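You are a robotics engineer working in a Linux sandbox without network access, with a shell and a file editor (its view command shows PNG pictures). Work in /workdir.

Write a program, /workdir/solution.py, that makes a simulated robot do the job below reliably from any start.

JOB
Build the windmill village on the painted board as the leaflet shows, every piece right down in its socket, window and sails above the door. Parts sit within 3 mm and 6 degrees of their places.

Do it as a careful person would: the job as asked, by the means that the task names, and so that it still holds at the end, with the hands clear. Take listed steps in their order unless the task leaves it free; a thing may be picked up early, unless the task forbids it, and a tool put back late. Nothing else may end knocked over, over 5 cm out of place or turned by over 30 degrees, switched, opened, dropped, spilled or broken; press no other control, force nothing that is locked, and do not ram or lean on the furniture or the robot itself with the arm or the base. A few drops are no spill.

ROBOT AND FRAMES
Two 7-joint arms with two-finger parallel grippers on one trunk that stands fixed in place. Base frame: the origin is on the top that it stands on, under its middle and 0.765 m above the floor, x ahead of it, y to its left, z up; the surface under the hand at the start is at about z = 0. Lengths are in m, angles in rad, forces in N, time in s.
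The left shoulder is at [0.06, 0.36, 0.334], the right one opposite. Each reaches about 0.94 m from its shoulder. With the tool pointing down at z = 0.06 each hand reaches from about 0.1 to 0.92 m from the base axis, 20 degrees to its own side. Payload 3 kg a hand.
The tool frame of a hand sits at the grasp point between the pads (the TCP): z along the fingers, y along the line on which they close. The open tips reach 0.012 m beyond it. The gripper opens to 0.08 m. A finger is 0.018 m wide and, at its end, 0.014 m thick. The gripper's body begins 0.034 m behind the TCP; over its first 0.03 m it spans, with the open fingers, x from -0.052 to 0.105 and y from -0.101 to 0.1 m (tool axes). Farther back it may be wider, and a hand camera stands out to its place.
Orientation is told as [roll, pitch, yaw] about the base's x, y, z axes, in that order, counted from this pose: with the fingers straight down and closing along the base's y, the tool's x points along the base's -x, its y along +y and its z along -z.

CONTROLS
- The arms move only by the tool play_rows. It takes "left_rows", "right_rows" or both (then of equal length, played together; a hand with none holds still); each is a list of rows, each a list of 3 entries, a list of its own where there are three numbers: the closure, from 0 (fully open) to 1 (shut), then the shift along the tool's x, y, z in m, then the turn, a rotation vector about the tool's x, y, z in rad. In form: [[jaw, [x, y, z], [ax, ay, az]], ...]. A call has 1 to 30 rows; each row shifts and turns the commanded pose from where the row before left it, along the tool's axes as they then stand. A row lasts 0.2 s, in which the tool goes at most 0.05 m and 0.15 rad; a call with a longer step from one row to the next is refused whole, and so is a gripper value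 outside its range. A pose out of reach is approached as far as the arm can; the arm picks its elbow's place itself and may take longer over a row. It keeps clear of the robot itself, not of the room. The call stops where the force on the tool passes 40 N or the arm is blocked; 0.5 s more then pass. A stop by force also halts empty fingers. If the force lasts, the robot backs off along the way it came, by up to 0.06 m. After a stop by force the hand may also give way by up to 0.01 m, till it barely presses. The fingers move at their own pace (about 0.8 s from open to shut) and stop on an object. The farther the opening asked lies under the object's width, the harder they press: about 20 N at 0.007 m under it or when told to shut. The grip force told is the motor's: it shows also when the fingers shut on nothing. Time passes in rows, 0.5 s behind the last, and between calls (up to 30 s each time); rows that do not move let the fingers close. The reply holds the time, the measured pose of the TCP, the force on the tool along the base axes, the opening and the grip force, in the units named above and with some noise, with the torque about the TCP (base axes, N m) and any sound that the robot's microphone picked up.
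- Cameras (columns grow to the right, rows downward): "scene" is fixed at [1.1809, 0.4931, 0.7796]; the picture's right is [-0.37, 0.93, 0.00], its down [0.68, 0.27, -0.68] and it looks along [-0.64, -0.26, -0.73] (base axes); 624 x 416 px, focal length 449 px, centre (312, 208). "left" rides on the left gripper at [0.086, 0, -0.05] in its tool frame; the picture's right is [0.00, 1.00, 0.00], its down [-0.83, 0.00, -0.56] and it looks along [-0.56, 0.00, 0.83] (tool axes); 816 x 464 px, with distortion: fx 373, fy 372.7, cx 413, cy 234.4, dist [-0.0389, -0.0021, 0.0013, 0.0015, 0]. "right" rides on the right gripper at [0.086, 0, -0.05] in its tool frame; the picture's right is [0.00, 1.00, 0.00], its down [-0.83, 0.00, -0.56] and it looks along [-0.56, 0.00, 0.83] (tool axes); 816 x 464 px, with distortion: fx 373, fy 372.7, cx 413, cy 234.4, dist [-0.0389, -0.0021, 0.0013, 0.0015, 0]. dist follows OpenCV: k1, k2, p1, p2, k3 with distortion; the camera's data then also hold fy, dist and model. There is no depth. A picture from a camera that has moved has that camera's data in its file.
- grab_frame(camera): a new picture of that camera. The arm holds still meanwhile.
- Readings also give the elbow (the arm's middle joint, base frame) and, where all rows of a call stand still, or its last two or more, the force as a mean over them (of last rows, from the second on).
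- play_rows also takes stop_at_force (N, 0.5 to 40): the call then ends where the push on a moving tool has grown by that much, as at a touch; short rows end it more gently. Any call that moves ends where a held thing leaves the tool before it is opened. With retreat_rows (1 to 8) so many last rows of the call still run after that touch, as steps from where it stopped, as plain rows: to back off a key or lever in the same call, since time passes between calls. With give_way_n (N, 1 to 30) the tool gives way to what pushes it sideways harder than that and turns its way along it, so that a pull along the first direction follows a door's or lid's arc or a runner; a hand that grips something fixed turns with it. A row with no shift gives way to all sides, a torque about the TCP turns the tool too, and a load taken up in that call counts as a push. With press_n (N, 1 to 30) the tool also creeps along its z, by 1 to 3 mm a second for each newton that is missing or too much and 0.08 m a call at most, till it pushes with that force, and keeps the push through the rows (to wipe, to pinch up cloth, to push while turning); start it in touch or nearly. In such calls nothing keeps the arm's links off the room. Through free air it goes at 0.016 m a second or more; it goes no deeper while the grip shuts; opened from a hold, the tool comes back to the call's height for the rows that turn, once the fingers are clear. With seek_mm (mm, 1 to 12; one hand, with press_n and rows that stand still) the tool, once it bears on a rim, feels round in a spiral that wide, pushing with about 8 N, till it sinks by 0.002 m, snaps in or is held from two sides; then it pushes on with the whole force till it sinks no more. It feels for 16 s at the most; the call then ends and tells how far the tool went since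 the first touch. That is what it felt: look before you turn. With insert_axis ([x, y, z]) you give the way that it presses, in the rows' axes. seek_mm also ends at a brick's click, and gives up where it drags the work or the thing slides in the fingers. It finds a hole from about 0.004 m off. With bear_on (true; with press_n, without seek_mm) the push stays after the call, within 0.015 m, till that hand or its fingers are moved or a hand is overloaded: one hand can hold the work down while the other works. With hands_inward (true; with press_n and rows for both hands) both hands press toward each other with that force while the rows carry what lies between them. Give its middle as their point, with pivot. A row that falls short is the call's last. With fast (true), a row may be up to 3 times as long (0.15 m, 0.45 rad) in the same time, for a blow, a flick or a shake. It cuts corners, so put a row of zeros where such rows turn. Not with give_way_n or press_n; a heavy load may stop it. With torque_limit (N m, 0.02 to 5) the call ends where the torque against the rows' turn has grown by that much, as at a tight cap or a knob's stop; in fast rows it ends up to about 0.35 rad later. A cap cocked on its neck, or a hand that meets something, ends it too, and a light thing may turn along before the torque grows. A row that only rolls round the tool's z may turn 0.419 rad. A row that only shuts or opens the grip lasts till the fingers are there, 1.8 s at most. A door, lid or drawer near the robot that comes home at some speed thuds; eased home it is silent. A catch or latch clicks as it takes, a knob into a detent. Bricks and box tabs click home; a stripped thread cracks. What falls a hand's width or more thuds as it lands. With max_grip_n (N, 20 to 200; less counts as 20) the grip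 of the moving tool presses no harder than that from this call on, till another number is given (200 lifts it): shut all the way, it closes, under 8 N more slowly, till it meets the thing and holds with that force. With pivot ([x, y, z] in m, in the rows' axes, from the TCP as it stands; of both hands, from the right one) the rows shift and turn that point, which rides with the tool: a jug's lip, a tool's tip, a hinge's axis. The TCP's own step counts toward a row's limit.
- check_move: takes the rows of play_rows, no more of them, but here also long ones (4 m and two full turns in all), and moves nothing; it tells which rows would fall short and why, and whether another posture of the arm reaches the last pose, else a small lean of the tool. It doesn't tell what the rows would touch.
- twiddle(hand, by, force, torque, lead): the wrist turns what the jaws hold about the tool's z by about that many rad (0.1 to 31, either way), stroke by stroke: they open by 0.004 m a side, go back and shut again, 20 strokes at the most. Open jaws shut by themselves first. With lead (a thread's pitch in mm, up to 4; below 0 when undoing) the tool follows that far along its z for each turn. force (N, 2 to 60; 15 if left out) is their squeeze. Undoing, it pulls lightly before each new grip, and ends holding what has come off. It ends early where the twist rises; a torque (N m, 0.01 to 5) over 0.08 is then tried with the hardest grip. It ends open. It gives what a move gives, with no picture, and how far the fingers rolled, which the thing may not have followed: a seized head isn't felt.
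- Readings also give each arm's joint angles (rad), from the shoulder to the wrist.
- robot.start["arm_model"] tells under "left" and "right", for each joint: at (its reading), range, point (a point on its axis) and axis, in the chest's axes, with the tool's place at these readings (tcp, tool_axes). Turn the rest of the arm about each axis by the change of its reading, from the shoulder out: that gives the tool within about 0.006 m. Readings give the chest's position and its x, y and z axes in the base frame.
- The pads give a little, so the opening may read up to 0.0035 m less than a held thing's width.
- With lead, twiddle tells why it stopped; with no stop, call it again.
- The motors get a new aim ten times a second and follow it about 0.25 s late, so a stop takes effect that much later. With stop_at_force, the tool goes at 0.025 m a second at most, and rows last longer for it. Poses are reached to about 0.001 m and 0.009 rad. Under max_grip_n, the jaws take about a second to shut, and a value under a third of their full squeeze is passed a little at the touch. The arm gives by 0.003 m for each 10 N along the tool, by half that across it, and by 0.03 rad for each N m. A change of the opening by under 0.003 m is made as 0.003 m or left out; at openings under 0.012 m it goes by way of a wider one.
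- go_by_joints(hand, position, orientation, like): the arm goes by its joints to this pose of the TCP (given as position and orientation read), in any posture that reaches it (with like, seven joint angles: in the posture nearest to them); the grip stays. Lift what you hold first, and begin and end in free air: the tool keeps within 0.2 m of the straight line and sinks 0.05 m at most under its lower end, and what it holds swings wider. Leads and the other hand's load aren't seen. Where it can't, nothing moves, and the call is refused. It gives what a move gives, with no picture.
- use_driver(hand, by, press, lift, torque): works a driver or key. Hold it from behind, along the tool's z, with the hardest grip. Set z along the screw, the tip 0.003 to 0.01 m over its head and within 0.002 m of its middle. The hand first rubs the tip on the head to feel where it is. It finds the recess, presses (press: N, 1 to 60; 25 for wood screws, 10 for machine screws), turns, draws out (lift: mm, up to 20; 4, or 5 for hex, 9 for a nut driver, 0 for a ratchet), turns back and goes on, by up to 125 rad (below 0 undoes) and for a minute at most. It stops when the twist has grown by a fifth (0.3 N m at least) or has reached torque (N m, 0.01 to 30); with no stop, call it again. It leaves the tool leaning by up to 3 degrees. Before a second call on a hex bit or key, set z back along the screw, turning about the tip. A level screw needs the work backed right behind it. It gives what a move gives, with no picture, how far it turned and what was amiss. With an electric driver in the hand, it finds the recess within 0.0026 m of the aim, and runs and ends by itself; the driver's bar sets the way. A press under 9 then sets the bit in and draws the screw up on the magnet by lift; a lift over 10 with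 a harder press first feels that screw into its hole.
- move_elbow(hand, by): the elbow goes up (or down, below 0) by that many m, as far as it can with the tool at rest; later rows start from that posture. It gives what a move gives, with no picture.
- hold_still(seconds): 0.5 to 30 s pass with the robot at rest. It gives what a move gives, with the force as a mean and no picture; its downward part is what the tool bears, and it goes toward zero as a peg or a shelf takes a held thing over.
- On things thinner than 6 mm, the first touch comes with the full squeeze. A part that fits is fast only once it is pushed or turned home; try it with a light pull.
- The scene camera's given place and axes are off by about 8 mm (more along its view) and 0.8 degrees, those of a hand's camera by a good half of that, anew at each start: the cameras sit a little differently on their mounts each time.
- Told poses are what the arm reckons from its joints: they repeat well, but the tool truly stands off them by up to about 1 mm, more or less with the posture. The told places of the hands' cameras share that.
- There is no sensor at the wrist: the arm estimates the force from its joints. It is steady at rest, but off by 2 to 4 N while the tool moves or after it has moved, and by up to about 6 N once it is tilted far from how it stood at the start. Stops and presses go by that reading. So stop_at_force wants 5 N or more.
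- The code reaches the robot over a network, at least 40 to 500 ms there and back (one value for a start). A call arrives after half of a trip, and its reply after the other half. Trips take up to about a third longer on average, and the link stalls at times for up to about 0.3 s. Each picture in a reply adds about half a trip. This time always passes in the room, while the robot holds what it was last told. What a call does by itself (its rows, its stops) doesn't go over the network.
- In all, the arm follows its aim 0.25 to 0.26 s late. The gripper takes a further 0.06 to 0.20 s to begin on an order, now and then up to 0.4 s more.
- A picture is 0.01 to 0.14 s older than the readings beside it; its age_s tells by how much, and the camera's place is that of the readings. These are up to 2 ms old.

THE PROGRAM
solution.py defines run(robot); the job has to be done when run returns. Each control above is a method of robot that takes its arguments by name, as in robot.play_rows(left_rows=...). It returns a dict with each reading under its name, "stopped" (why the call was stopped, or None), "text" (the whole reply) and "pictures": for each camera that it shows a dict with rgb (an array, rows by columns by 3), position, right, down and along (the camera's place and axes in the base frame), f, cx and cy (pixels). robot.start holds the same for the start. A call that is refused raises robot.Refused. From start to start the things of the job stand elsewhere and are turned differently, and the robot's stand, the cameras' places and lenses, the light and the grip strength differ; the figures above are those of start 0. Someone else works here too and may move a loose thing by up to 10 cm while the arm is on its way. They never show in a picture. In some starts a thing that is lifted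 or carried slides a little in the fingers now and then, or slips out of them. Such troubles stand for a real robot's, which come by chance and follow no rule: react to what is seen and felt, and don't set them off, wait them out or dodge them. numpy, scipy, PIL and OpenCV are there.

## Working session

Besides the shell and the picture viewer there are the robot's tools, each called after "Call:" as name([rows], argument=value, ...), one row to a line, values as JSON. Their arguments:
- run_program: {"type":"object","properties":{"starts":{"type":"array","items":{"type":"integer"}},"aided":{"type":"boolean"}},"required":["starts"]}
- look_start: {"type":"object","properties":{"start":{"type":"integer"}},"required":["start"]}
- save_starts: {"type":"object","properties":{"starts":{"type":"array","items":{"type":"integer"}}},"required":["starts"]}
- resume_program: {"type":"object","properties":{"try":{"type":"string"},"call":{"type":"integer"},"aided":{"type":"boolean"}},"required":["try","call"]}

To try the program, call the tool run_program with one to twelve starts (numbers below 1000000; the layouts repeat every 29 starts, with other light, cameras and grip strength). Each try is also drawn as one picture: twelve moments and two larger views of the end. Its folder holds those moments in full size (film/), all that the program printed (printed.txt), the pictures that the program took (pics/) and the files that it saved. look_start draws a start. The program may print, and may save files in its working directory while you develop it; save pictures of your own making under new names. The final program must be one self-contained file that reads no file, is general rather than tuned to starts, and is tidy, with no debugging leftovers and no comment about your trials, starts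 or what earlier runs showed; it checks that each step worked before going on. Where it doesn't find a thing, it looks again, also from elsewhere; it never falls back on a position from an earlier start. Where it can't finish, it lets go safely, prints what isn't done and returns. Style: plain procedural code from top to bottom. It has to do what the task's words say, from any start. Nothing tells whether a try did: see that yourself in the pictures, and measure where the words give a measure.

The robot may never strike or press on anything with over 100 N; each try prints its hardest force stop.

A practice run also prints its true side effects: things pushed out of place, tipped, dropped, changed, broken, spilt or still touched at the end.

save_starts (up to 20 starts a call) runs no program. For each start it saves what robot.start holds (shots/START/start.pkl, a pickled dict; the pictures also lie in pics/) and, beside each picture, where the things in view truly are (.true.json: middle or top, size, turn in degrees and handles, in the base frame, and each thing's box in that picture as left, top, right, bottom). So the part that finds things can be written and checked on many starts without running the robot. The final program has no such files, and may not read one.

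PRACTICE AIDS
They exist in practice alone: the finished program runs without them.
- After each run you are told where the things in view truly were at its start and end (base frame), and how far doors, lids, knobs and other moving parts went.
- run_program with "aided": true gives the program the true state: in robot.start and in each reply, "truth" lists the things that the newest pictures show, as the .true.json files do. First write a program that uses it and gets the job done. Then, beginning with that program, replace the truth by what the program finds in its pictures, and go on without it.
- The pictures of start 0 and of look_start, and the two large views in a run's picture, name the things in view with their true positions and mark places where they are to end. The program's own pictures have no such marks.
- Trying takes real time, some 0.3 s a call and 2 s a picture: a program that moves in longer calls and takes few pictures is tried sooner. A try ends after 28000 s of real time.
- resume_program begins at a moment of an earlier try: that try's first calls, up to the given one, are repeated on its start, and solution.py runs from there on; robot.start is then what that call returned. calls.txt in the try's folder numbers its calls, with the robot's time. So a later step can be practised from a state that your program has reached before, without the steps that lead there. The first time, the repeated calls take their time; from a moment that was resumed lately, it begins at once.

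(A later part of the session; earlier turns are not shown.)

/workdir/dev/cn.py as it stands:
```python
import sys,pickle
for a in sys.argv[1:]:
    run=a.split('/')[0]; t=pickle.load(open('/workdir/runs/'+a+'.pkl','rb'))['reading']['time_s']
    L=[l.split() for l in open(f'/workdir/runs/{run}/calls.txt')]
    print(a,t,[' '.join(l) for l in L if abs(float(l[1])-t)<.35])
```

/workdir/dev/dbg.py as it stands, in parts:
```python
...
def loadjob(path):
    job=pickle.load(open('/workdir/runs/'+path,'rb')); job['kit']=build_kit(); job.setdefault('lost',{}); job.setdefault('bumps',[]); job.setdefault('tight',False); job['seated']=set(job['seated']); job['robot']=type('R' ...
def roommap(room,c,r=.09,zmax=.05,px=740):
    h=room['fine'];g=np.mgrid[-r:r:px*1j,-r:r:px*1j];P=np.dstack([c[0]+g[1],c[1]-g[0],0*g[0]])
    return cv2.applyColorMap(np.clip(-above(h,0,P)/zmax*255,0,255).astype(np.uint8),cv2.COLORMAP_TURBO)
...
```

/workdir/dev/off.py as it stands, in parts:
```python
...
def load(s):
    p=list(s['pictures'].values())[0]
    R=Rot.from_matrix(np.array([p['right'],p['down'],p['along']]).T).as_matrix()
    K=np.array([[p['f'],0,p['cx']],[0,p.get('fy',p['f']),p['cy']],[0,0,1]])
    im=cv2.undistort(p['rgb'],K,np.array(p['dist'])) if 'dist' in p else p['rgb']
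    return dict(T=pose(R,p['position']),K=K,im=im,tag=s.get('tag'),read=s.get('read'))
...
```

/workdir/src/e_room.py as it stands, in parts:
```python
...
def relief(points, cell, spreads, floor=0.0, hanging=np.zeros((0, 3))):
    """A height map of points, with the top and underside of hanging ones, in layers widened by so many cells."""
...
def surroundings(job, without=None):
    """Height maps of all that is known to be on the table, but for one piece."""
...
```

Call:
run_program(starts=[94,133,95,92])

```text
start 94: the program ran to its end; ended at 2928 s after 2247 calls; force stops 0; side effects: none; picture: runs/035_start94/film.png
truly, at the start (base frame, m): painted village board middle [0.592, -0.151, 0.01], turned 92.0 degrees; mill tower foot middle [0.706, -0.347, 0.038], turned 2.0 degrees; mill tower top middle [0.811, -0.417, 0.033], turned 106.0 degrees; well roof middle [0.668, -0.416, 0.039], turned 90.0 degrees; mill roof middle [0.862, -0.218, 0.026], turned -156.0 degrees; sail cross middle [0.718, 0.257, 0.022], turned 90.0 degrees; tall cypress middle [0.61, 0.05, 0.071], turned 90.0 degrees; stone well middle [0.707, -0.431, 0.024], turned -137.0 degrees; stone bridge middle [0.866, 0.166, 0.02], turned 151.0 degrees; little olive tree middle [0.533, 0.118, 0.034], turned 52.0 degrees; clay donkey middle [0.657, 0.143, 0.037], turned 140.0 degrees; short cypress middle [0.773, -0.265, 0.012], turned 67.0 degrees; village piece tray middle [0.72, 0.12, 0.014], turned 90.0 degrees; flower bunch middle [0.381, -0.526, 0.254], turned 0.0 degrees; windmill leaflet middle [0.351, -0.137, 0.133], turned 87.0 degrees; flower jug middle [0.399, -0.546, 0.101], turned -50.0 degrees
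truly, at the end (base frame, m): painted village board middle [0.592, -0.152, 0.01], turned 92.0 degrees; mill tower foot middle [0.559, -0.198, 0.04], turned 92.0 degrees; mill tower top middle [0.554, -0.198, 0.087], turned 92.0 degrees; well roof middle [0.642, -0.233, 0.046], turned 92.0 degrees; mill roof middle [0.558, -0.198, 0.13], turned 91.0 degrees; sail cross middle [0.383, 0.183, 0.022], turned 60.0 degrees; tall cypress middle [0.464, 0.243, 0.012], turned 18.0 degrees; stone well middle [0.642, -0.233, 0.026], turned -110.0 degrees; stone bridge middle [0.869, 0.197, 0.012], turned 38.0 degrees; little olive tree middle [0.539, -0.058, 0.044], turned 34.0 degrees; clay donkey middle [0.658, 0.099, 0.033], turned 143.0 degrees; short cypress middle [0.529, -0.257, 0.053], turned -152.0 degrees; village piece tray middle [0.785, 0.039, 0.043], turned 108.0 degrees; village piece tray middle [0.746, 0.127, 0.032], turned 93.0 degrees; windmill leaflet middle [0.351, -0.137, 0.133], turned 87.0 degrees
GAVE UP tall cypress
GAVE UP sail cross
GAVE UP stone bridge

start 133: the program ran to its end; ended at 3044 s after 2189 calls; force stops 0; side effects: none; picture: runs/035_start133/film.png
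truly, at the start (base frame, m): painted village board middle [0.554, 0.181, 0.01], turned -180.0 degrees; mill tower foot middle [0.752, 0.396, 0.038], turned 153.0 degrees; mill tower top middle [0.854, 0.43, 0.033], turned 158.0 degrees; well roof middle [0.656, 0.405, 0.036], turned 91.0 degrees; mill roof middle [0.755, 0.269, 0.034], turned -120.0 degrees; sail cross middle [0.35, 0.332, 0.03], turned -178.0 degrees; tall cypress middle [0.366, 0.213, 0.07], turned -175.0 degrees; stone well middle [0.841, 0.324, 0.024], turned 137.0 degrees; stone bridge middle [0.219, 0.346, 0.023], turned -164.0 degrees; little olive tree middle [0.245, 0.208, 0.041], turned 106.0 degrees; clay donkey middle [0.418, 0.403, 0.019], turned 46.0 degrees; short cypress middle [0.844, 0.264, 0.02], turned 40.0 degrees; windmill leaflet middle [0.515, -0.065, 0.133], turned 177.0 degrees; flower bunch middle [0.926, -0.019, 0.254], turned 90.0 degrees; flower jug middle [0.946, -0.001, 0.101], turned 40.0 degrees; village piece tray middle [0.822, 0.308, 0.012], turned 179.0 degrees
truly, at the end (base frame, m): painted village board middle [0.554, 0.181, 0.01], turned -180.0 degrees; mill tower foot middle [0.599, 0.146, 0.04], turned -180.0 degrees; mill tower top middle [0.599, 0.141, 0.087], turned -179.0 degrees; well roof middle [0.636, 0.227, 0.046], turned -180.0 degrees; mill roof middle [0.599, 0.144, 0.13], turned -179.0 degrees; sail cross middle [0.598, 0.175, 0.133], turned 2.0 degrees; tall cypress middle [0.366, 0.213, 0.07], turned -175.0 degrees; stone well middle [0.637, 0.229, 0.026], turned 106.0 degrees; stone bridge middle [0.532, 0.399, 0.012], turned -60.0 degrees; little olive tree middle [0.245, 0.208, 0.041], turned 106.0 degrees; clay donkey middle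 [0.418, 0.403, 0.019], turned 46.0 degrees; short cypress middle [0.844, 0.264, 0.02], turned 40.0 degrees; village piece tray middle [0.314, 0.328, 0.014], turned 174.0 degrees; village piece tray middle [0.822, 0.308, 0.012], turned 179.0 degrees; windmill leaflet middle [0.515, -0.065, 0.133], turned 177.0 degrees
GAVE UP tall cypress
GAVE UP short cypress
GAVE UP olive tree

start 95: the program ran to its end; ended at 2422 s after 1441 calls; force stops 0; side effects: none; picture: runs/035_start95/film.png
truly, at the start (base frame, m): painted village board middle [0.556, 0.203, 0.01], turned 180.0 degrees; mill tower foot middle [0.66, 0.438, 0.03], turned 118.0 degrees; mill tower top middle [0.864, 0.401, 0.033], turned 129.0 degrees; well roof middle [0.654, 0.342, 0.036], turned -157.0 degrees; mill roof middle [0.764, 0.368, 0.034], turned -155.0 degrees; sail cross middle [0.307, 0.327, 0.03], turned 179.0 degrees; tall cypress middle [0.341, 0.209, 0.071], turned 179.0 degrees; stone well middle [0.849, 0.323, 0.024], turned -61.0 degrees; stone bridge middle [0.194, 0.269, 0.024], turned -97.0 degrees; little olive tree middle [0.229, 0.113, 0.034], turned -154.0 degrees; clay donkey middle [0.183, 0.341, 0.037], turned -69.0 degrees; short cypress middle [0.87, 0.259, 0.02], turned 37.0 degrees; windmill leaflet middle [0.525, -0.056, 0.133], turned -179.0 degrees; flower bunch middle [0.926, -0.019, 0.254], turned 90.0 degrees; flower jug middle [0.946, -0.001, 0.101], turned 40.0 degrees; village piece tray middle [0.272, 0.319, 0.014], turned 179.0 degrees
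truly, at the end (base frame, m): painted village board middle [0.556, 0.203, 0.01], turned 180.0 degrees; mill tower foot middle [0.601, 0.168, 0.04], turned -180.0 degrees; mill tower top middle [0.602, 0.162, 0.087], turned 180.0 degrees; well roof middle [0.64, 0.251, 0.046], turned 180.0 degrees; mill roof middle [0.602, 0.165, 0.13], turned 180.0 degrees; sail cross middle [0.602, 0.196, 0.133], turned 105.0 degrees; tall cypress middle [0.534, 0.135, 0.073], turned 87.0 degrees; stone well middle [0.639, 0.251, 0.026], turned 159.0 degrees; stone bridge middle [0.498, 0.248, 0.026], turned 0.0 degrees; little olive tree middle [0.461, 0.154, 0.044], turned -136.0 degrees; clay donkey middle [0.563, 0.253, 0.039], turned -179.0 degrees; short cypress middle [0.659, 0.138, 0.053], turned -41.0 degrees; village piece tray middle [0.822, 0.307, 0.012], turned 179.0 degrees; village piece tray middle [0.272, 0.319, 0.014], turned 179.0 degrees; windmill leaflet middle [0.525, -0.056, 0.133], turned -179.0 degrees
The village is built.

start 92: the program ran to its end; ended at 1886 s after 1292 calls; force stops 1, the hardest at 42 N; side effects: none; picture: runs/035_start92/film.png
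truly, at the start (base frame, m): painted village board middle [0.549, 0.183, 0.01], turned 180.0 degrees; mill tower foot middle [0.756, 0.404, 0.038], turned -146.0 degrees; mill tower top middle [0.874, 0.43, 0.033], turned -137.0 degrees; well roof middle [0.641, 0.359, 0.036], turned -112.0 degrees; mill roof middle [0.732, 0.276, 0.034], turned 157.0 degrees; sail cross middle [0.317, 0.326, 0.03], turned 179.0 degrees; tall cypress middle [0.35, 0.208, 0.071], turned 179.0 degrees; stone well middle [0.839, 0.298, 0.024], turned 84.0 degrees; stone bridge middle [0.154, 0.431, 0.02], turned 172.0 degrees; little olive tree middle [0.281, 0.164, 0.034], turned -54.0 degrees; clay donkey middle [0.214, 0.311, 0.037], turned -80.0 degrees; short cypress middle [0.838, 0.186, 0.02], turned 41.0 degrees; windmill leaflet middle [0.549, -0.063, 0.133], turned -176.0 degrees; village piece tray middle [0.282, 0.319, 0.014], turned 179.0 degrees; flower bunch middle [0.926, -0.019, 0.254], turned 90.0 degrees
truly, at the end (base frame, m): painted village board middle [0.549, 0.183, 0.01], turned 180.0 degrees; mill tower foot middle [0.594, 0.148, 0.04], turned 180.0 degrees; mill tower top middle [0.594, 0.142, 0.087], turned 180.0 degrees; well roof middle [0.632, 0.23, 0.046], turned 0.0 degrees; mill roof middle [0.594, 0.145, 0.13], turned -180.0 degrees; sail cross middle [0.594, 0.177, 0.133], turned 88.0 degrees; tall cypress middle [0.527, 0.115, 0.073], turned 110.0 degrees; stone well middle [0.633, 0.231, 0.026], turned 40.0 degrees; stone bridge middle [0.491, 0.228, 0.026], turned 0.0 degrees; little olive tree middle [0.454, 0.133, 0.044], turned -57.0 degrees; clay donkey middle [0.557, 0.233, 0.039], turned 180.0 degrees; short cypress middle [0.652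, 0.117, 0.053], turned -34.0 degrees; village piece tray middle [0.822, 0.307, 0.012], turned 179.0 degrees; village piece tray middle [0.281, 0.319, 0.014], turned 179.0 degrees; windmill leaflet middle [0.549, -0.063, 0.133], turned -176.0 degrees
The village is built.
```

```bash
cd /workdir; python3 dev/lg.py 035; grep -h STOP runs/035*/log.txt
```

```text
# 035_start133 3600 c2174 e
   c395 tall cypress: PLAN@402 TRAVEL FAILED@418 PLAN@440 scan2 PLAN@476*2 scan1 NOLOOK@501 scan1 NOLOOK@519 scan1 NOLOOK@537 scan1['tall cypress'] TRAVEL FAILED@625*2 scan7['tall cypress'] TRAVEL FAILED@807 scan11 NOLOOK@825 scan1['tall cypress'] TRAVEL FAILED@913*2 scan7 TIME LIMIT@945 GAVE UP@945
   c945 short cypress: PLAN@953*2 scan3 PLAN@1017*2 scan3 PLAN@1079*2 scan3 PLAN@1140*2 scan3 PLAN@1201*2 scan3 PLAN@1260*2 scan3 PLAN@1323*2 scan3 PLAN@1385*2 TIME LIMIT@1397 GAVE UP@1397
   c1397 olive tree: TRAVEL FAILED@1401 PLAN@1404 TRAVEL FAILED@1404*2 NOLOOK@1408 PLAN@1408 scan2['tall cypress'] TRAVEL FAILED@1441 PLAN@1444 TRAVEL FAILED@1444 PLAN@1454 scan3['tall cypress'] PLAN@1509 TRAVEL FAILED@1512 NOLOOK@1512 PLAN@1512 scan3['tall cypress'] PLAN@1567 TRAVEL FAILED@1570*2 NOLOOK@1570 PLAN@1570 scan3 PLAN@1625 TRAVEL FAILED@1628 NOLOOK@1628 PLAN@1628 scan3['tall cypress'] PLAN@1682 TRAVEL FAIL
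   c1851 well roof: seat t seat t seat t seat t seat t
   c2140 stone bridge: rest TOTAL LIMIT@2174
# 035_start92 1914 c1266 e
   c78 tower foot: ASTRAY@97 STOP@98 scan9 seat t
   c389 tall cypress: seat t seat t seat t
   c575 short cypress: rest SHORT@591*2 PICK FAILED@592 rest SHORT@609*2 PICK FAILED@610 rest*2 seat boardF*3 t boardF*4 t boardF*4 t boardF*4 t boardF*3 SHORT@798 boardF SHORT@802
   c1025 stone bridge: rest seat
# 035_start94 3600 c2234 e
   c80 tower foot: TRAVEL FAILED@85*2 scan9['sail cross'] seat t
   c415 tall cypress: PLAN@423 rest NOLOOK@453 scan3 NOLOOK@498 scan3 NOLOOK@543 scan3 NOLOOK@588 scan3 NOLOOK@633 scan3['tall cypress'] scan9['stone bridge'] TRAVEL FAILED@813*3 NOLOOK@813 ASTRAY@837 scan3['stone bridge'] NOLOOK@858 TIME LIMIT@877 GAVE UP@877
   c877 short cypress: rest seat t
   c1049 sail cross: rest*2 NOLOOK@1108 scan3['stone bridge'] NOLOOK@1153 scan3 NOLOOK@1198 scan3['stone bridge'] NOLOOK@1243 scan3['sail cross', 'stone bridge'] scan9['sail cross'] TIME LIMIT@1564 GAVE UP@1564
   c1606 well roof: rest seat t
   c1698 stone bridge: NOLOOK@1709 scan3['sail cross'] NOLOOK@1764 scan3['sail cross'] NOLOOK@1818 scan3['sail cross'] seat STOP@1891 TRAVEL FAILED@1891 INSERT FAILED@1891 SHORT@1893 scan3['sail cross'] NOLOOK@1955 scan3['sail cross'] NOLOOK@2011 scan3['sail cross', 'donkey'] NOLOOK@2066 scan3['sail cross', 'donkey'] NOLOOK@2124 scan3['sail cross', 'donkey'] NOLOOK@2175 scan3['sail cross', 'donkey'] TIME LIMIT@2221 GAVE
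   c2221 donkey: TOTAL LIMIT@2234
# 035_start95 2686 c1406 e
   c427 short cypress: rest seat t
   c587 sail cross: seat ASTRAY@597
   c689 well roof: seat t seat t seat t
   c925 donkey: rest app(0,8) seat
   c1016 tower foot(2): ASTRAY@1023
   c1138 well roof(2): seat t seat t seat t
 144 c98    STOP go_by_joints stopped (left hand): the force on the tool passed its limit at 42 N (the readings are from after the stop); the commande [440.2 241.8 116. ]
3103 c1891    STOP go_by_joints stopped (right hand): the held thing left the tool; the commanded pose is now the measured one [ 717.3 -257.1  289.1]
```

```bash
cd /workdir; head -8 runs/035_start92/log.txt | cut -c1-260; awk '$1>=92&&$1<=100' runs/035_start92/swings.txt; grep ASTRAY runs/035*/log.txt | cut -c1-220; head -50 runs/035_start94/log.txt | cut -c1-150
```

```text
 120 c78 == tower foot
 144 c97    ASTRAY [0.46, 0.17, 0.29, 2.7, -2.3, 1.05, -0.25] [0.1, 0.12, 0.32, 2.64, -0.52, 0.94, 0.67] [0.34, 0.13, 0.25, 2.68, -1.49, 0.96, 0.11]
 144 c98    STOP go_by_joints stopped (left hand): the force on the tool passed its limit at 42 N (the readings are from after the stop); the commande [440.2 241.8 116. ]
 161 c107 calibrate left True -1.2 1.3 -4.3 -0.2 -0.3 0.3 board 549.0 183.1 18.9 -0.0 -0.0 -180.0
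 368 c242 recognise 9 scans; missing []
 394 c249  look l tower foot True 0.84 2 mid [756.1 404.7  37.9] tilt 0  
 395 c249   plan l tower foot w 55 at [ 0.  0. 47.] tilts 0 0
 451 c286    touch [-0.2  0.3 -0. ]
93 0 0.185 0.187 0.209 2.381 -0.59 0.623 -2.611 0.308 0.179 0.261 2.543 -1.444 0.837 -1.433 0.351 0.178 0.218 2.543 -1.44 0.829 -1.436 3.1
94 0 0.351 0.178 0.218 2.543 -1.44 0.829 -1.436 0.432 0.171 0.312 2.705 -2.299 1.052 -0.256 0.456 0.171 0.288 2.705 -2.304 1.049 -0.248 2.5
97 0 0.456 0.169 0.288 2.705 -2.304 1.049 -0.25 0.101 0.122 0.322 2.636 -0.516 0.939 0.668 0.339 0.127 0.248 2.677 -1.492 0.956 0.106 2.9
98 0 0.339 0.127 0.248 2.677 -1.492 0.956 0.106 0.456 0.169 0.288 2.705 -2.304 1.049 -0.25 0.452 0.169 0.293 2.705 -2.302 1.049 -0.257 2.1
99 0 0.452 0.169 0.293 2.705 -2.302 1.049 -0.257 0.539 -0.235 0.159 2.751 -2.134 0.758 -0.534 0.525 -0.236 0.171 2.751 -2.136 0.752 -0.532 1.8
100 0 0.525 -0.236 0.171 2.751 -2.136 0.752 -0.532 0.136 -0.08 0.264 2.659 -0.432 0.79 0.527 0.18 -0.082 0.22 2.662 -0.44 0.789 0.534 3.3
runs/035_start92/log.txt: 144 c97    ASTRAY [0.46, 0.17, 0.29, 2.7, -2.3, 1.05, -0.25] [0.1, 0.12, 0.32, 2.64, -0.52, 0.94, 0.67] [0.34, 0.13, 0.25, 2.68, -1.49, 0.96, 0.11]
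runs/035_start94/log.txt:1362 c837    ASTRAY [-0.44, -0.1, 0.34, 2.53, 0.56, 1.14, 0.59] [-1.1, 0.02, 1.0, 2.41, 0.52, 1.14, 0.64] [-0.77, 0.02, 0.68, 2.41, 0.52, 1.14, 0.63]
runs/035_start95/log.txt:1011 c597    ASTRAY [0.39, 0.05, 0.2, 2.77, -0.4, 1.11, -1.94] [-0.3, 0.01, 0.41, 2.83, 0.06, 0.83, -3.1] [0.12, 0.01, -0.01, 2.83, 0.07, 0.83, -3.11]
runs/035_start95/log.txt:1751 c1023    ASTRAY [0.5, 0.07, -0.15, 2.06, -0.7, 1.21, 1.2] [1.08, 0.03, -0.43, 2.54, -1.03, 0.74, 0.92] [0.63, 0.02, 0.02, 2.54, -1.05, 0.75, 0.92]
 112 c80 == tower foot
 121 c85   TRAVEL FAILED
 145 c102   TRAVEL FAILED
 163 c113 calibrate right True -2.1 5.3 -1.9 0.4 -0.2 0.3 board 592.4 -150.8 19.1 0.0 0.0 91.5
 304 c233 calibrate left True -3.6 3.4 -5.7 0.1 0.4 0.3 board 592.4 -150.8 19.1 0.0 0.0 91.5
 394 c278 recognise 9 scans; missing ['sail cross']
 422 c285  look r tower foot True 0.83 2 mid [ 706.5 -347.2   38.3] tilt 0  
 423 c285   plan r tower foot w 55 at [ 0.  0. 47.] tilts 0 0
 458 c309    touch [ 0.  -0.7  0.1]
 461 c311    release at 0.0 -1.2 -0.1 -0.4 -0.1 0.2
 471 c320  look r tower foot True 0.84 2 mid [ 559.2 -197.9   40.3] tilt 0  err 0.5 -0.1 0.2
 471 c320 == tower top
 483 c327  look r tower top True 0.84 2 mid [ 811.9 -417.1   33.3] tilt 0  
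 484 c327   plan r tower top w 53 at [ 0.  0. 39.] tilts 8 8
 529 c362    touch [ 0.4 -0.3  0.1]
 531 c364    release at -0.0 -0.3 0.2 -0.2 0.2 0.0
 542 c373  look r tower top True 0.84 2 mid [ 555.  -197.9   87.5] tilt 0  err 0.3 0.2 0.2
 542 c373 == mill roof
 549 c379  look r mill roof True 0.86 2 mid [ 862.1 -218.1   26.8] tilt 0  
 550 c379   plan r mill roof w 57 at [ 1.6 -1.6 19. ] tilts 23 22
 593 c403    touch [-0.3 -0.8  0.6]
 596 c405    release at -0.4 -0.4 0.8 0.5 0.5 -0.1
 611 c415  look r mill roof True 0.85 2 mid [ 558.6 -198.2  130.5] tilt 1  err 0.5 0.2 0.9
 611 c415 == tall cypress
 623 c423  look r tall cypress True 0.82 2 mid [626.8  55.5  73.5] tilt 13  
 656 c423   NO PLAN right tall cypress
 682 c431  look l tall cypress True 0.81 2 mid [626.5  55.8  74.1] tilt 13  
 805 c431   plan l rest [430.2 298. ] t83 w 25 at [ 0.5  2.  74.1] tilts 53 38
 855 c453  look r tall cypress False 0.76 1 mid [461.4 244.   45.6] tilt 85  
 912 c498 recognise 3 scans; missing []
 913 c498  look r tall cypress False 0.76 1 mid [461.4 244.   45.6] tilt 85  
 971 c543 recognise 3 scans; missing []
 972 c543  look r tall cypress False 0.76 1 mid [461.4 244.   45.6] tilt 85  
1025 c588 recognise 3 scans; missing []
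1026 c588  look r tall cypress False 0.76 1 mid [461.4 244.   45.6] tilt 85  
1085 c633 recognise 3 scans; missing []
1086 c633  look r tall cypress False 0.76 1 mid [461.4 244.   45.6] tilt 85  
1142 c678 recognise 3 scans; missing ['tall cypress']
1319 c813 recognise 9 scans; missing ['stone bridge']
1320 c813   TRAVEL FAILED
1322 c813   TRAVEL FAILED
1323 c813   TRAVEL FAILED
1323 c813  look r tall cypress False 0.76 1 mid [461.4 244.   45.6] tilt 85  
1362 c837    ASTRAY [-0.44, -0.1, 0.34, 2.53, 0.56, 1.14, 0.59] [-1.1, 0.02, 1.0, 2.41, 0.52, 1.14, 0.64] [-0.77, 0.02, 0.68, 2.41, 0.52, 1.14, 0.63]
1388 c858 recognise 3 scans; missing ['stone bridge']
1389 c858  look r tall cypress False 0.76 1 mid [461.4 244.   45.6] tilt 85  
1413 c877 TIME LIMIT
1413 c877 GAVE UP tall cypress
1413 c877 == short cypress
1422 c884  look r short cypress True 0.82 2 mid [ 773.3 -265.3   12.8] tilt 95  
```

```bash
cd /workdir/dev; ls ../runs/035_start{94,133}/noplan* | head -30 | xargs -n1 basename | tr '\n' ' '; cat > t22.py <<'E'
from dbg import *
ims=[]
for a in sys.argv[1:]:
    job=loadjob(a+'.pkl');room=surroundings(job);b=job['board'][:3,3]
    im=roommap(room,b,.6,.4,620)
    for p in job['hanging'][::5]: cv2.circle(im,(int(310+(p[0]-b[0])/1.2*620),int(310-(p[1]-b[1])/1.2*620)),0,(255,255,255),-1)
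    ims.append(cv2.dilate(im,np.ones((2,2),np.uint8)))
cv2.imwrite('/workdir/v/a.png',np.hstack(ims))
E
python3 t22.py 035_start133/noplan402 035_start94/noplan423
```

```text
noplan1017.pkl noplan1025.pkl noplan1079.pkl noplan1088.pkl noplan1140.pkl noplan1147.pkl noplan1201.pkl noplan1208.pkl noplan1260.pkl noplan1268.pkl noplan1323.pkl noplan1331.pkl noplan1385.pkl noplan1393.pkl noplan1404.pkl noplan1408.pkl noplan1444.pkl noplan1454.pkl noplan1509.pkl noplan1512.pkl noplan1567.pkl noplan1570.pkl noplan1625.pkl noplan1628.pkl noplan1682.pkl noplan1685.pkl noplan1740.pkl noplan402.pkl noplan440.pkl noplan476.pkl 
```

View /workdir/v/a.png

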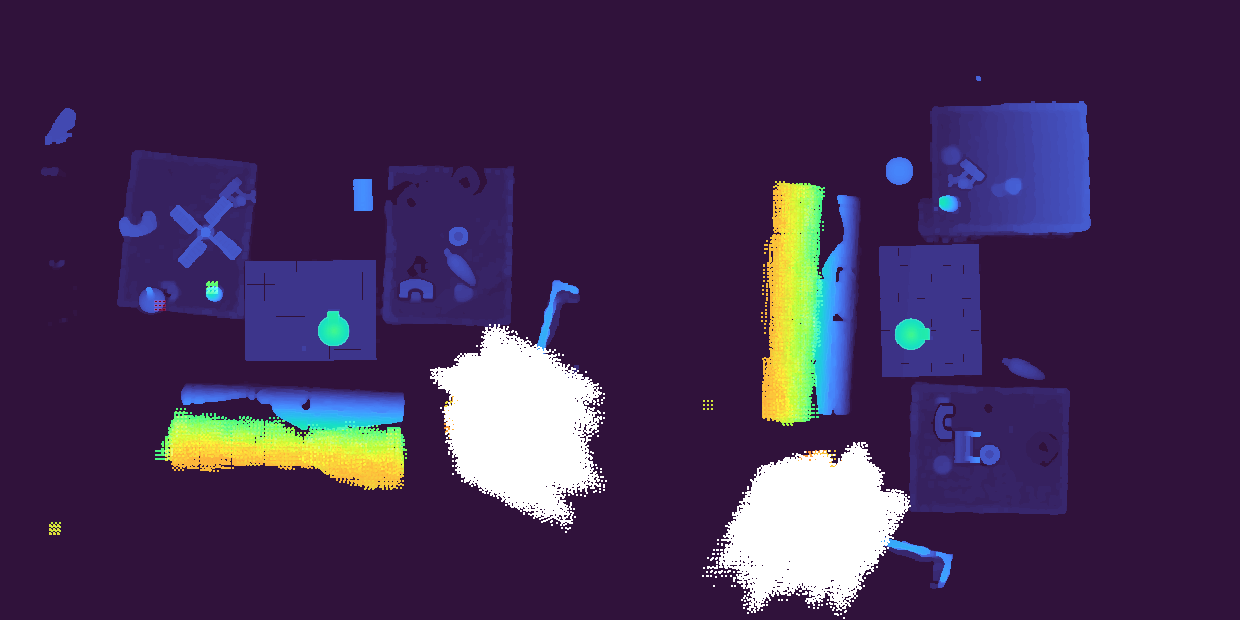

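```bash
cd /workdir; awk '/== tall cypress/{f++} /== olive/{if(f)exit} f' runs/035_start92/log.txt | cut -c6-200 | grep -v "board False"; cd dev; cat > t23.py <<'E'
from dbg import *
for d in sorted(glob.glob('/workdir/runs/*')):
    fs=sorted(glob.glob(d+'/job*.pkl'))
    if not fs: continue
    job=pickle.load(open(fs[0],'rb'))
    P=np.vstack([job['tall'],job['hanging']]);h=relief(P,.005,(1,));m=(h['layers'][0][...,0]>0).astype(np.uint8)
    n,l,s,c=cv2.connectedComponentsWithStats(m)
    print(d[-12:],[(int(s[k,4]),(h['corner']+c[k][::-1]*.005).round(2).tolist(),round(float(h['layers'][0][...,0][l==k].max()),2)) for k in range(1,n)])
E
python3 t23.py
```

```text
c389 == tall cypress
c395  look l tall cypress True 0.83 2 mid [344.5 202.4  70.6] tilt 8  
c395   plan l tall cypress w 21 at [-0.4 -0.7 94.9] tilts 15 15
c438    touch [ 0.4  0.4 -0. ]
c458    release at 0.8 0.6 1.5 -0.2 -0.4 135.0
c468  look l tall cypress True 0.83 2 mid [533.7 121.1  72.5] tilt 9  err 0.2 0.5 8.0
c468   plan l tall cypress w 21 at [-0.  -0.8 94.9] tilts 7 15
c505    touch [-1.4 -0.4  1.1]
c520    release at -0.0 -0.6 2.5 -0.1 0.5 165.4
c531  look l tall cypress True 0.82 2 mid [534.1 120.7  72.2] tilt 9  err 0.1 0.4 8.3
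c531   plan l tall cypress w 21 at [-0.4 -0.7 94.9] tilts 7 15
c556    touch [-0.5  0.2 -0.4]
c564    release at 0.1 -0.1 1.2 -0.1 0.1 -164.6
c575  look l tall cypress True 0.84 2 mid [526.7 114.3  72.5] tilt 0  err 0.1 -0.1 0.7
c575 == short cypress
c583  look l short cypress True 0.81 2 mid [837.7 186.4  20.6] tilt 94  
c583   plan l rest [511.1 342.9] t98 w 20 at [ 7.4  0.  65.7] tilts 26 23
c591    SHORT -3.2 1.1 -4.4 0.2 -0.1 -0.2 
c592    SHORT 3.0 -1.1 4.9 0.1 0.2 -0.3 
c592   PICK FAILED fit 0.79 grip None
c599  look l short cypress True 0.87 2 mid [837.9 186.3  20.6] tilt 94  
c599   plan l rest [511.5 342.9] t90 w 20 at [ 6.7 -0.  64.8] tilts 33 38
c609    SHORT 3.6 -0.7 -4.1 -0.2 0.2 -0.0 
c610    SHORT -3.6 0.8 4.2 -0.1 -0.0 0.0 
c610   PICK FAILED fit 0.88 grip None
c616  look l short cypress True 0.82 2 mid [837.5 186.7  20.6] tilt 94  
c616   plan l rest [490.1 379.4] t98 w 23 at [ 8.2  0.  57.8] tilts 11 8
c643  look l short cypress True 0.84 2 mid [469.1 343.3  12.5] tilt 95  
c643   plan l rest [490.1 306.4] t98 w 26 at [ 7.6  2.  36.7] tilts 18 15
c673  look l short cypress True 0.84 2 mid [471.  342.9  12.5] tilt 95  
c673   plan l short cypress w 25 at [ 7.9  2.1 52.2] tilts 20 75
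c697    held True skin d 3.5 0.9 -1.4 -2.6 2.5 -0.8 w 24.6
c703    held True skin d -2.1 -0.7 0.4 2.1 -1.8 1.0 w 24.6
c708    touch [-0.4  0.1 11.5]
c733    touch [-0.4  0.6 11.3]
c739    held True skin d 1.3 1.0 -1.3 -1.6 0.4 -1.2 w 24.6
c751    held True skin d -1.7 -0.9 1.0 2.1 -0.9 1.4 w 24.6
c752    touch [-2.   1.1 10.1]
c759    held True skin d 1.3 1.0 -0.9 -1.4 0.6 -1.9 w 24.6
c774    held True skin d 1.4 1.4 -0.4 -2.0 1.6 -1.5 w 24.6
c775    touch [3.7 0.5 3.5]
c789    held True 0.72 0.75 d 0.3 -0.4 0.4 -0.2 -2.5 -0.1 w 24.3
c795    held True 0.66 0.73 d 0.1 -0.0 0.6 -0.1 -3.4 0.1 w 24.3
c798    SHORT 4.2 -0.6 -3.1 -0.1 -1.2 -0.6 
c800    release at -0.6 -0.5 5.7 -0.7 -1.6 -135.2
c802    SHORT -4.3 -0.4 2.8 -0.0 -0.4 -0.1 
c811  look l short cypress True 0.85 2 mid [652.5 117.3  53.3] tilt 0  err 0.0 0.5 0.4
/020_start65 [(1873, [0.39, -0.5], 0.43), (78, [0.24, 0.3], 0.33), (57, [0.27, 0.15], 0.23), (2144, [0.33, -0.14], 0.28)]
/021_start34 [(79, [0.08, 0.1], 0.4), (2062, [0.55, -0.08], 0.29), (3513, [0.96, -0.04], 0.52)]
/023_start30 [(2246, [0.54, -0.09], 0.29), (6435, [1.01, -0.03], 0.91)]
/023_start49 [(6050, [0.38, -0.64], 1.04), (2313, [0.31, -0.15], 0.29)]
/024_start37 [(104, [0.08, 0.09], 0.38), (2257, [0.52, -0.09], 0.29), (3995, [0.98, -0.05], 0.51)]
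/024_start51 [(2255, [0.53, -0.06], 0.29), (4037, [0.97, -0.05], 0.53)]
025_start104 [(2339, [0.52, -0.1], 0.29), (3945, [0.97, -0.05], 0.52)]
025_start107 [(4032, [0.36, -0.58], 0.51), (2411, [0.31, -0.16], 0.29), (134, [0.28, 0.27], 0.3)]
025_start109 [(2253, [0.52, -0.06], 0.29), (4105, [0.97, -0.04], 0.51)]
/025_start88 [(2240, [0.52, -0.1], 0.28), (3996, [0.97, -0.05], 0.51)]
035_start133 [(48, [0.06, -0.24], 0.24), (2236, [0.5, -0.09], 0.28), (36, [0.26, 0.19], 0.5), (48, [0.36, 0.22], 0.18), (4006, [0.96, -0.04], 0.51)]
/035_start92 [(127, [-0.1, 0.0], 0.57), (223, [-0.07, 0.29], 0.23), (2281, [0.55, -0.09], 0.29), (4171, [0.97, -0.04], 0.51)]
/035_start94 [(3942, [0.35, -0.58], 0.51), (36, [0.16, -0.34], 0.23), (2209, [0.32, -0.14], 0.28)]
/035_start95 [(2317, [0.52, -0.08], 0.29), (4006, [0.97, -0.05], 0.51)]
```

```bash
cd /workdir/dev; cat ov.py; cat t16.py; python3 cn.py 035_start92/job575 035_start92/job811; ls ../runs/035_start92/pics | grep png | sort -n | awk -F_ '$1>610 && $1<880' | tr '\n' ' '; awk '$1>=580&&$1<=700' ../runs/035_start92/swings.txt | cut -d' ' -f1,17-23 | tr '\n' ';'
```

```text
import sys,glob,cv2,os
sys.path.insert(0,'/workdir/dev')
from off import sheet
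run,pat=sys.argv[1],sys.argv[2]; lo,hi=(int(v) for v in sys.argv[3:5]) if len(sys.argv)>4 else (0,99999)
fs=[f for f in sorted(glob.glob(f'/workdir/runs/{run}/ov/*{pat}*.jpg')) if lo<=int(os.path.basename(f)[:4])<=hi]
n=int(sys.argv[5]) if len(sys.argv)>5 else 20
if len(fs)>n: fs=[fs[round(i*(len(fs)-1)/(n-1))] for i in range(n)]
sheet([cv2.imread(f) for f in fs],5)
"""t16.py RUN jobN lo hi name [n]: overlay of the believed pose of a piece on pictures"""
import sys; sys.path.insert(0,'/workdir/dev')
from dbg import *
run,j,lo,hi,name=sys.argv[1:6];ims=[]
job=loadjob(f'{run}/job{j}.pkl');sh=job['kit'][name];seat=job['poses'][name]
fs=sorted((int(f.split('/')[-1].split('_')[0]),f) for f in glob.glob(f'/workdir/runs/{run}/pics/*.png'))
for k,f in fs:
    if not int(lo)<=k<=int(hi): continue
    hand=f.split('_')[-1][:-4];v=loadpic(f,job['mount'][hand]);v['gain']=job['gain'][hand];v['tool']=np.eye(4)
    if in_sight(v,carry(seat,sh['points'][:50]),[]).mean()>.1: ims.append(overlay(v,[(sh,seat)],size=280,text='%d'%k))
n=int(sys.argv[6]) if len(sys.argv)>6 else 15
sheet([ims[i] for i in np.unique(np.linspace(0,len(ims)-1,n).astype(int))],5)
035_start92/job575 839.1 ['580 839.1 s hold_still']
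035_start92/job811 1169.0 ['821 1169.0 s hold_still', '822 1169.2 s grab_frame']
612_left.png 615_left.png 618_left.png 621_left.png 629_left.png 633_left.png 637_left.png 641_left.png 646_left.png 655_left.png 659_left.png 666_left.png 674_left.png 678_left.png 683_left.png 688_left.png 691_left.png 696_left.png 703_left.png 706_left.png 713_left.png 721_left.png 724_left.png 728_left.png 735_left.png 738_left.png 743_left.png 752_left.png 755_left.png 760_left.png 764_left.png 770_left.png 774_left.png 777_left.png 781_left.png 787_left.png 794_left.png 800_left.png 803_left.png 807_left.png 810_left.png 816_left.png 819_left.png 822_left.png 827_left.png 833_left.png 839_left.png 842_left.png 845_left.png 852_left.png 858_left.png 864_left.png 869_left.png 876_left.png 580 0.286 0.834 -0.068 1.599 0.634 0.304 0.85;584 0.155 1.052 0.099 1.26 0.267 0.436 -0.906;592 0.169 1.056 0.044 1.038 0.044 0.983 -0.876;595 0.063 1.031 0.208 1.124 -0.148 0.902 -2.089;596 -0.026 1.005 0.346 1.216 -0.314 0.813 -3.316;600 -0.079 0.504 0.065 1.419 -0.005 0.878 -2.066;601 0.101 0.78 -0.002 1.337 0.429 0.663 -0.12;602 0.323 1.051 -0.124 1.264 0.92 0.454 1.796;610 0.269 0.834 -0.047 1.602 0.623 0.297 0.85;613 0.056 0.93 0.134 1.347 0.283 0.668 -1.122;617 0.141 1.136 0.126 1.005 -0.021 0.846 -0.644;629 -0.005 0.403 -0.026 1.833 0.129 0.902 -1.539;630 0.375 0.276 -0.244 2.627 0.586 0.349 -2.519;637 0.197 0.157 -0.164 2.634 0.291 0.415 -2.321;640 0.058 0.152 0.096 2.67 -1.319 0.469 -2.147;644 -0.002 0.204 0.075 2.623 -0.319 0.471 -0.881;645 -0.113 0.26 0.103 2.574 0.656 0.48 0.4;660 0.173 0.291 -0.089 2.55 -0.414 0.487 -0.574;667 -0.155 0.36 0.082 2.278 0.206 0.948 -1.157;670 0.054 0.225 0.175 2.536 -0.867 0.691 -2.033;674 0.216 0.244 -0.166 2.618 1.227 0.382 -2.145;689 0.171 0.452 -0.106 1.833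 1.204 1.222 -0.712;690 0.075 0.878 0.0 1.421 1.075 1.712 0.74;
```

```bash
cd /workdir/dev; cat > pics.py <<'E'
"""pics.py RUN n n n ... -> v/a.png (whole pictures, 2 per row)"""
import sys,glob,cv2,numpy as np
ims=[cv2.putText(cv2.imread(glob.glob(f'/workdir/runs/{sys.argv[1]}/pics/{int(k):03d}_*.png')[0]),k,(5,20),0,.7,(0,255,0),2) for k in sys.argv[2:]]
ims=[cv2.resize(i,(680,387),interpolation=cv2.INTER_AREA) for i in ims];ims+=[0*ims[0]]*(len(ims)%2)
cv2.imwrite('/workdir/v/a.png',np.vstack([np.hstack(ims[i:i+2]) for i in range(0,len(ims),2)]))
E
python3 pics.py 035_start92 621 641 743 787 852 864
```

```text
(no output)
```

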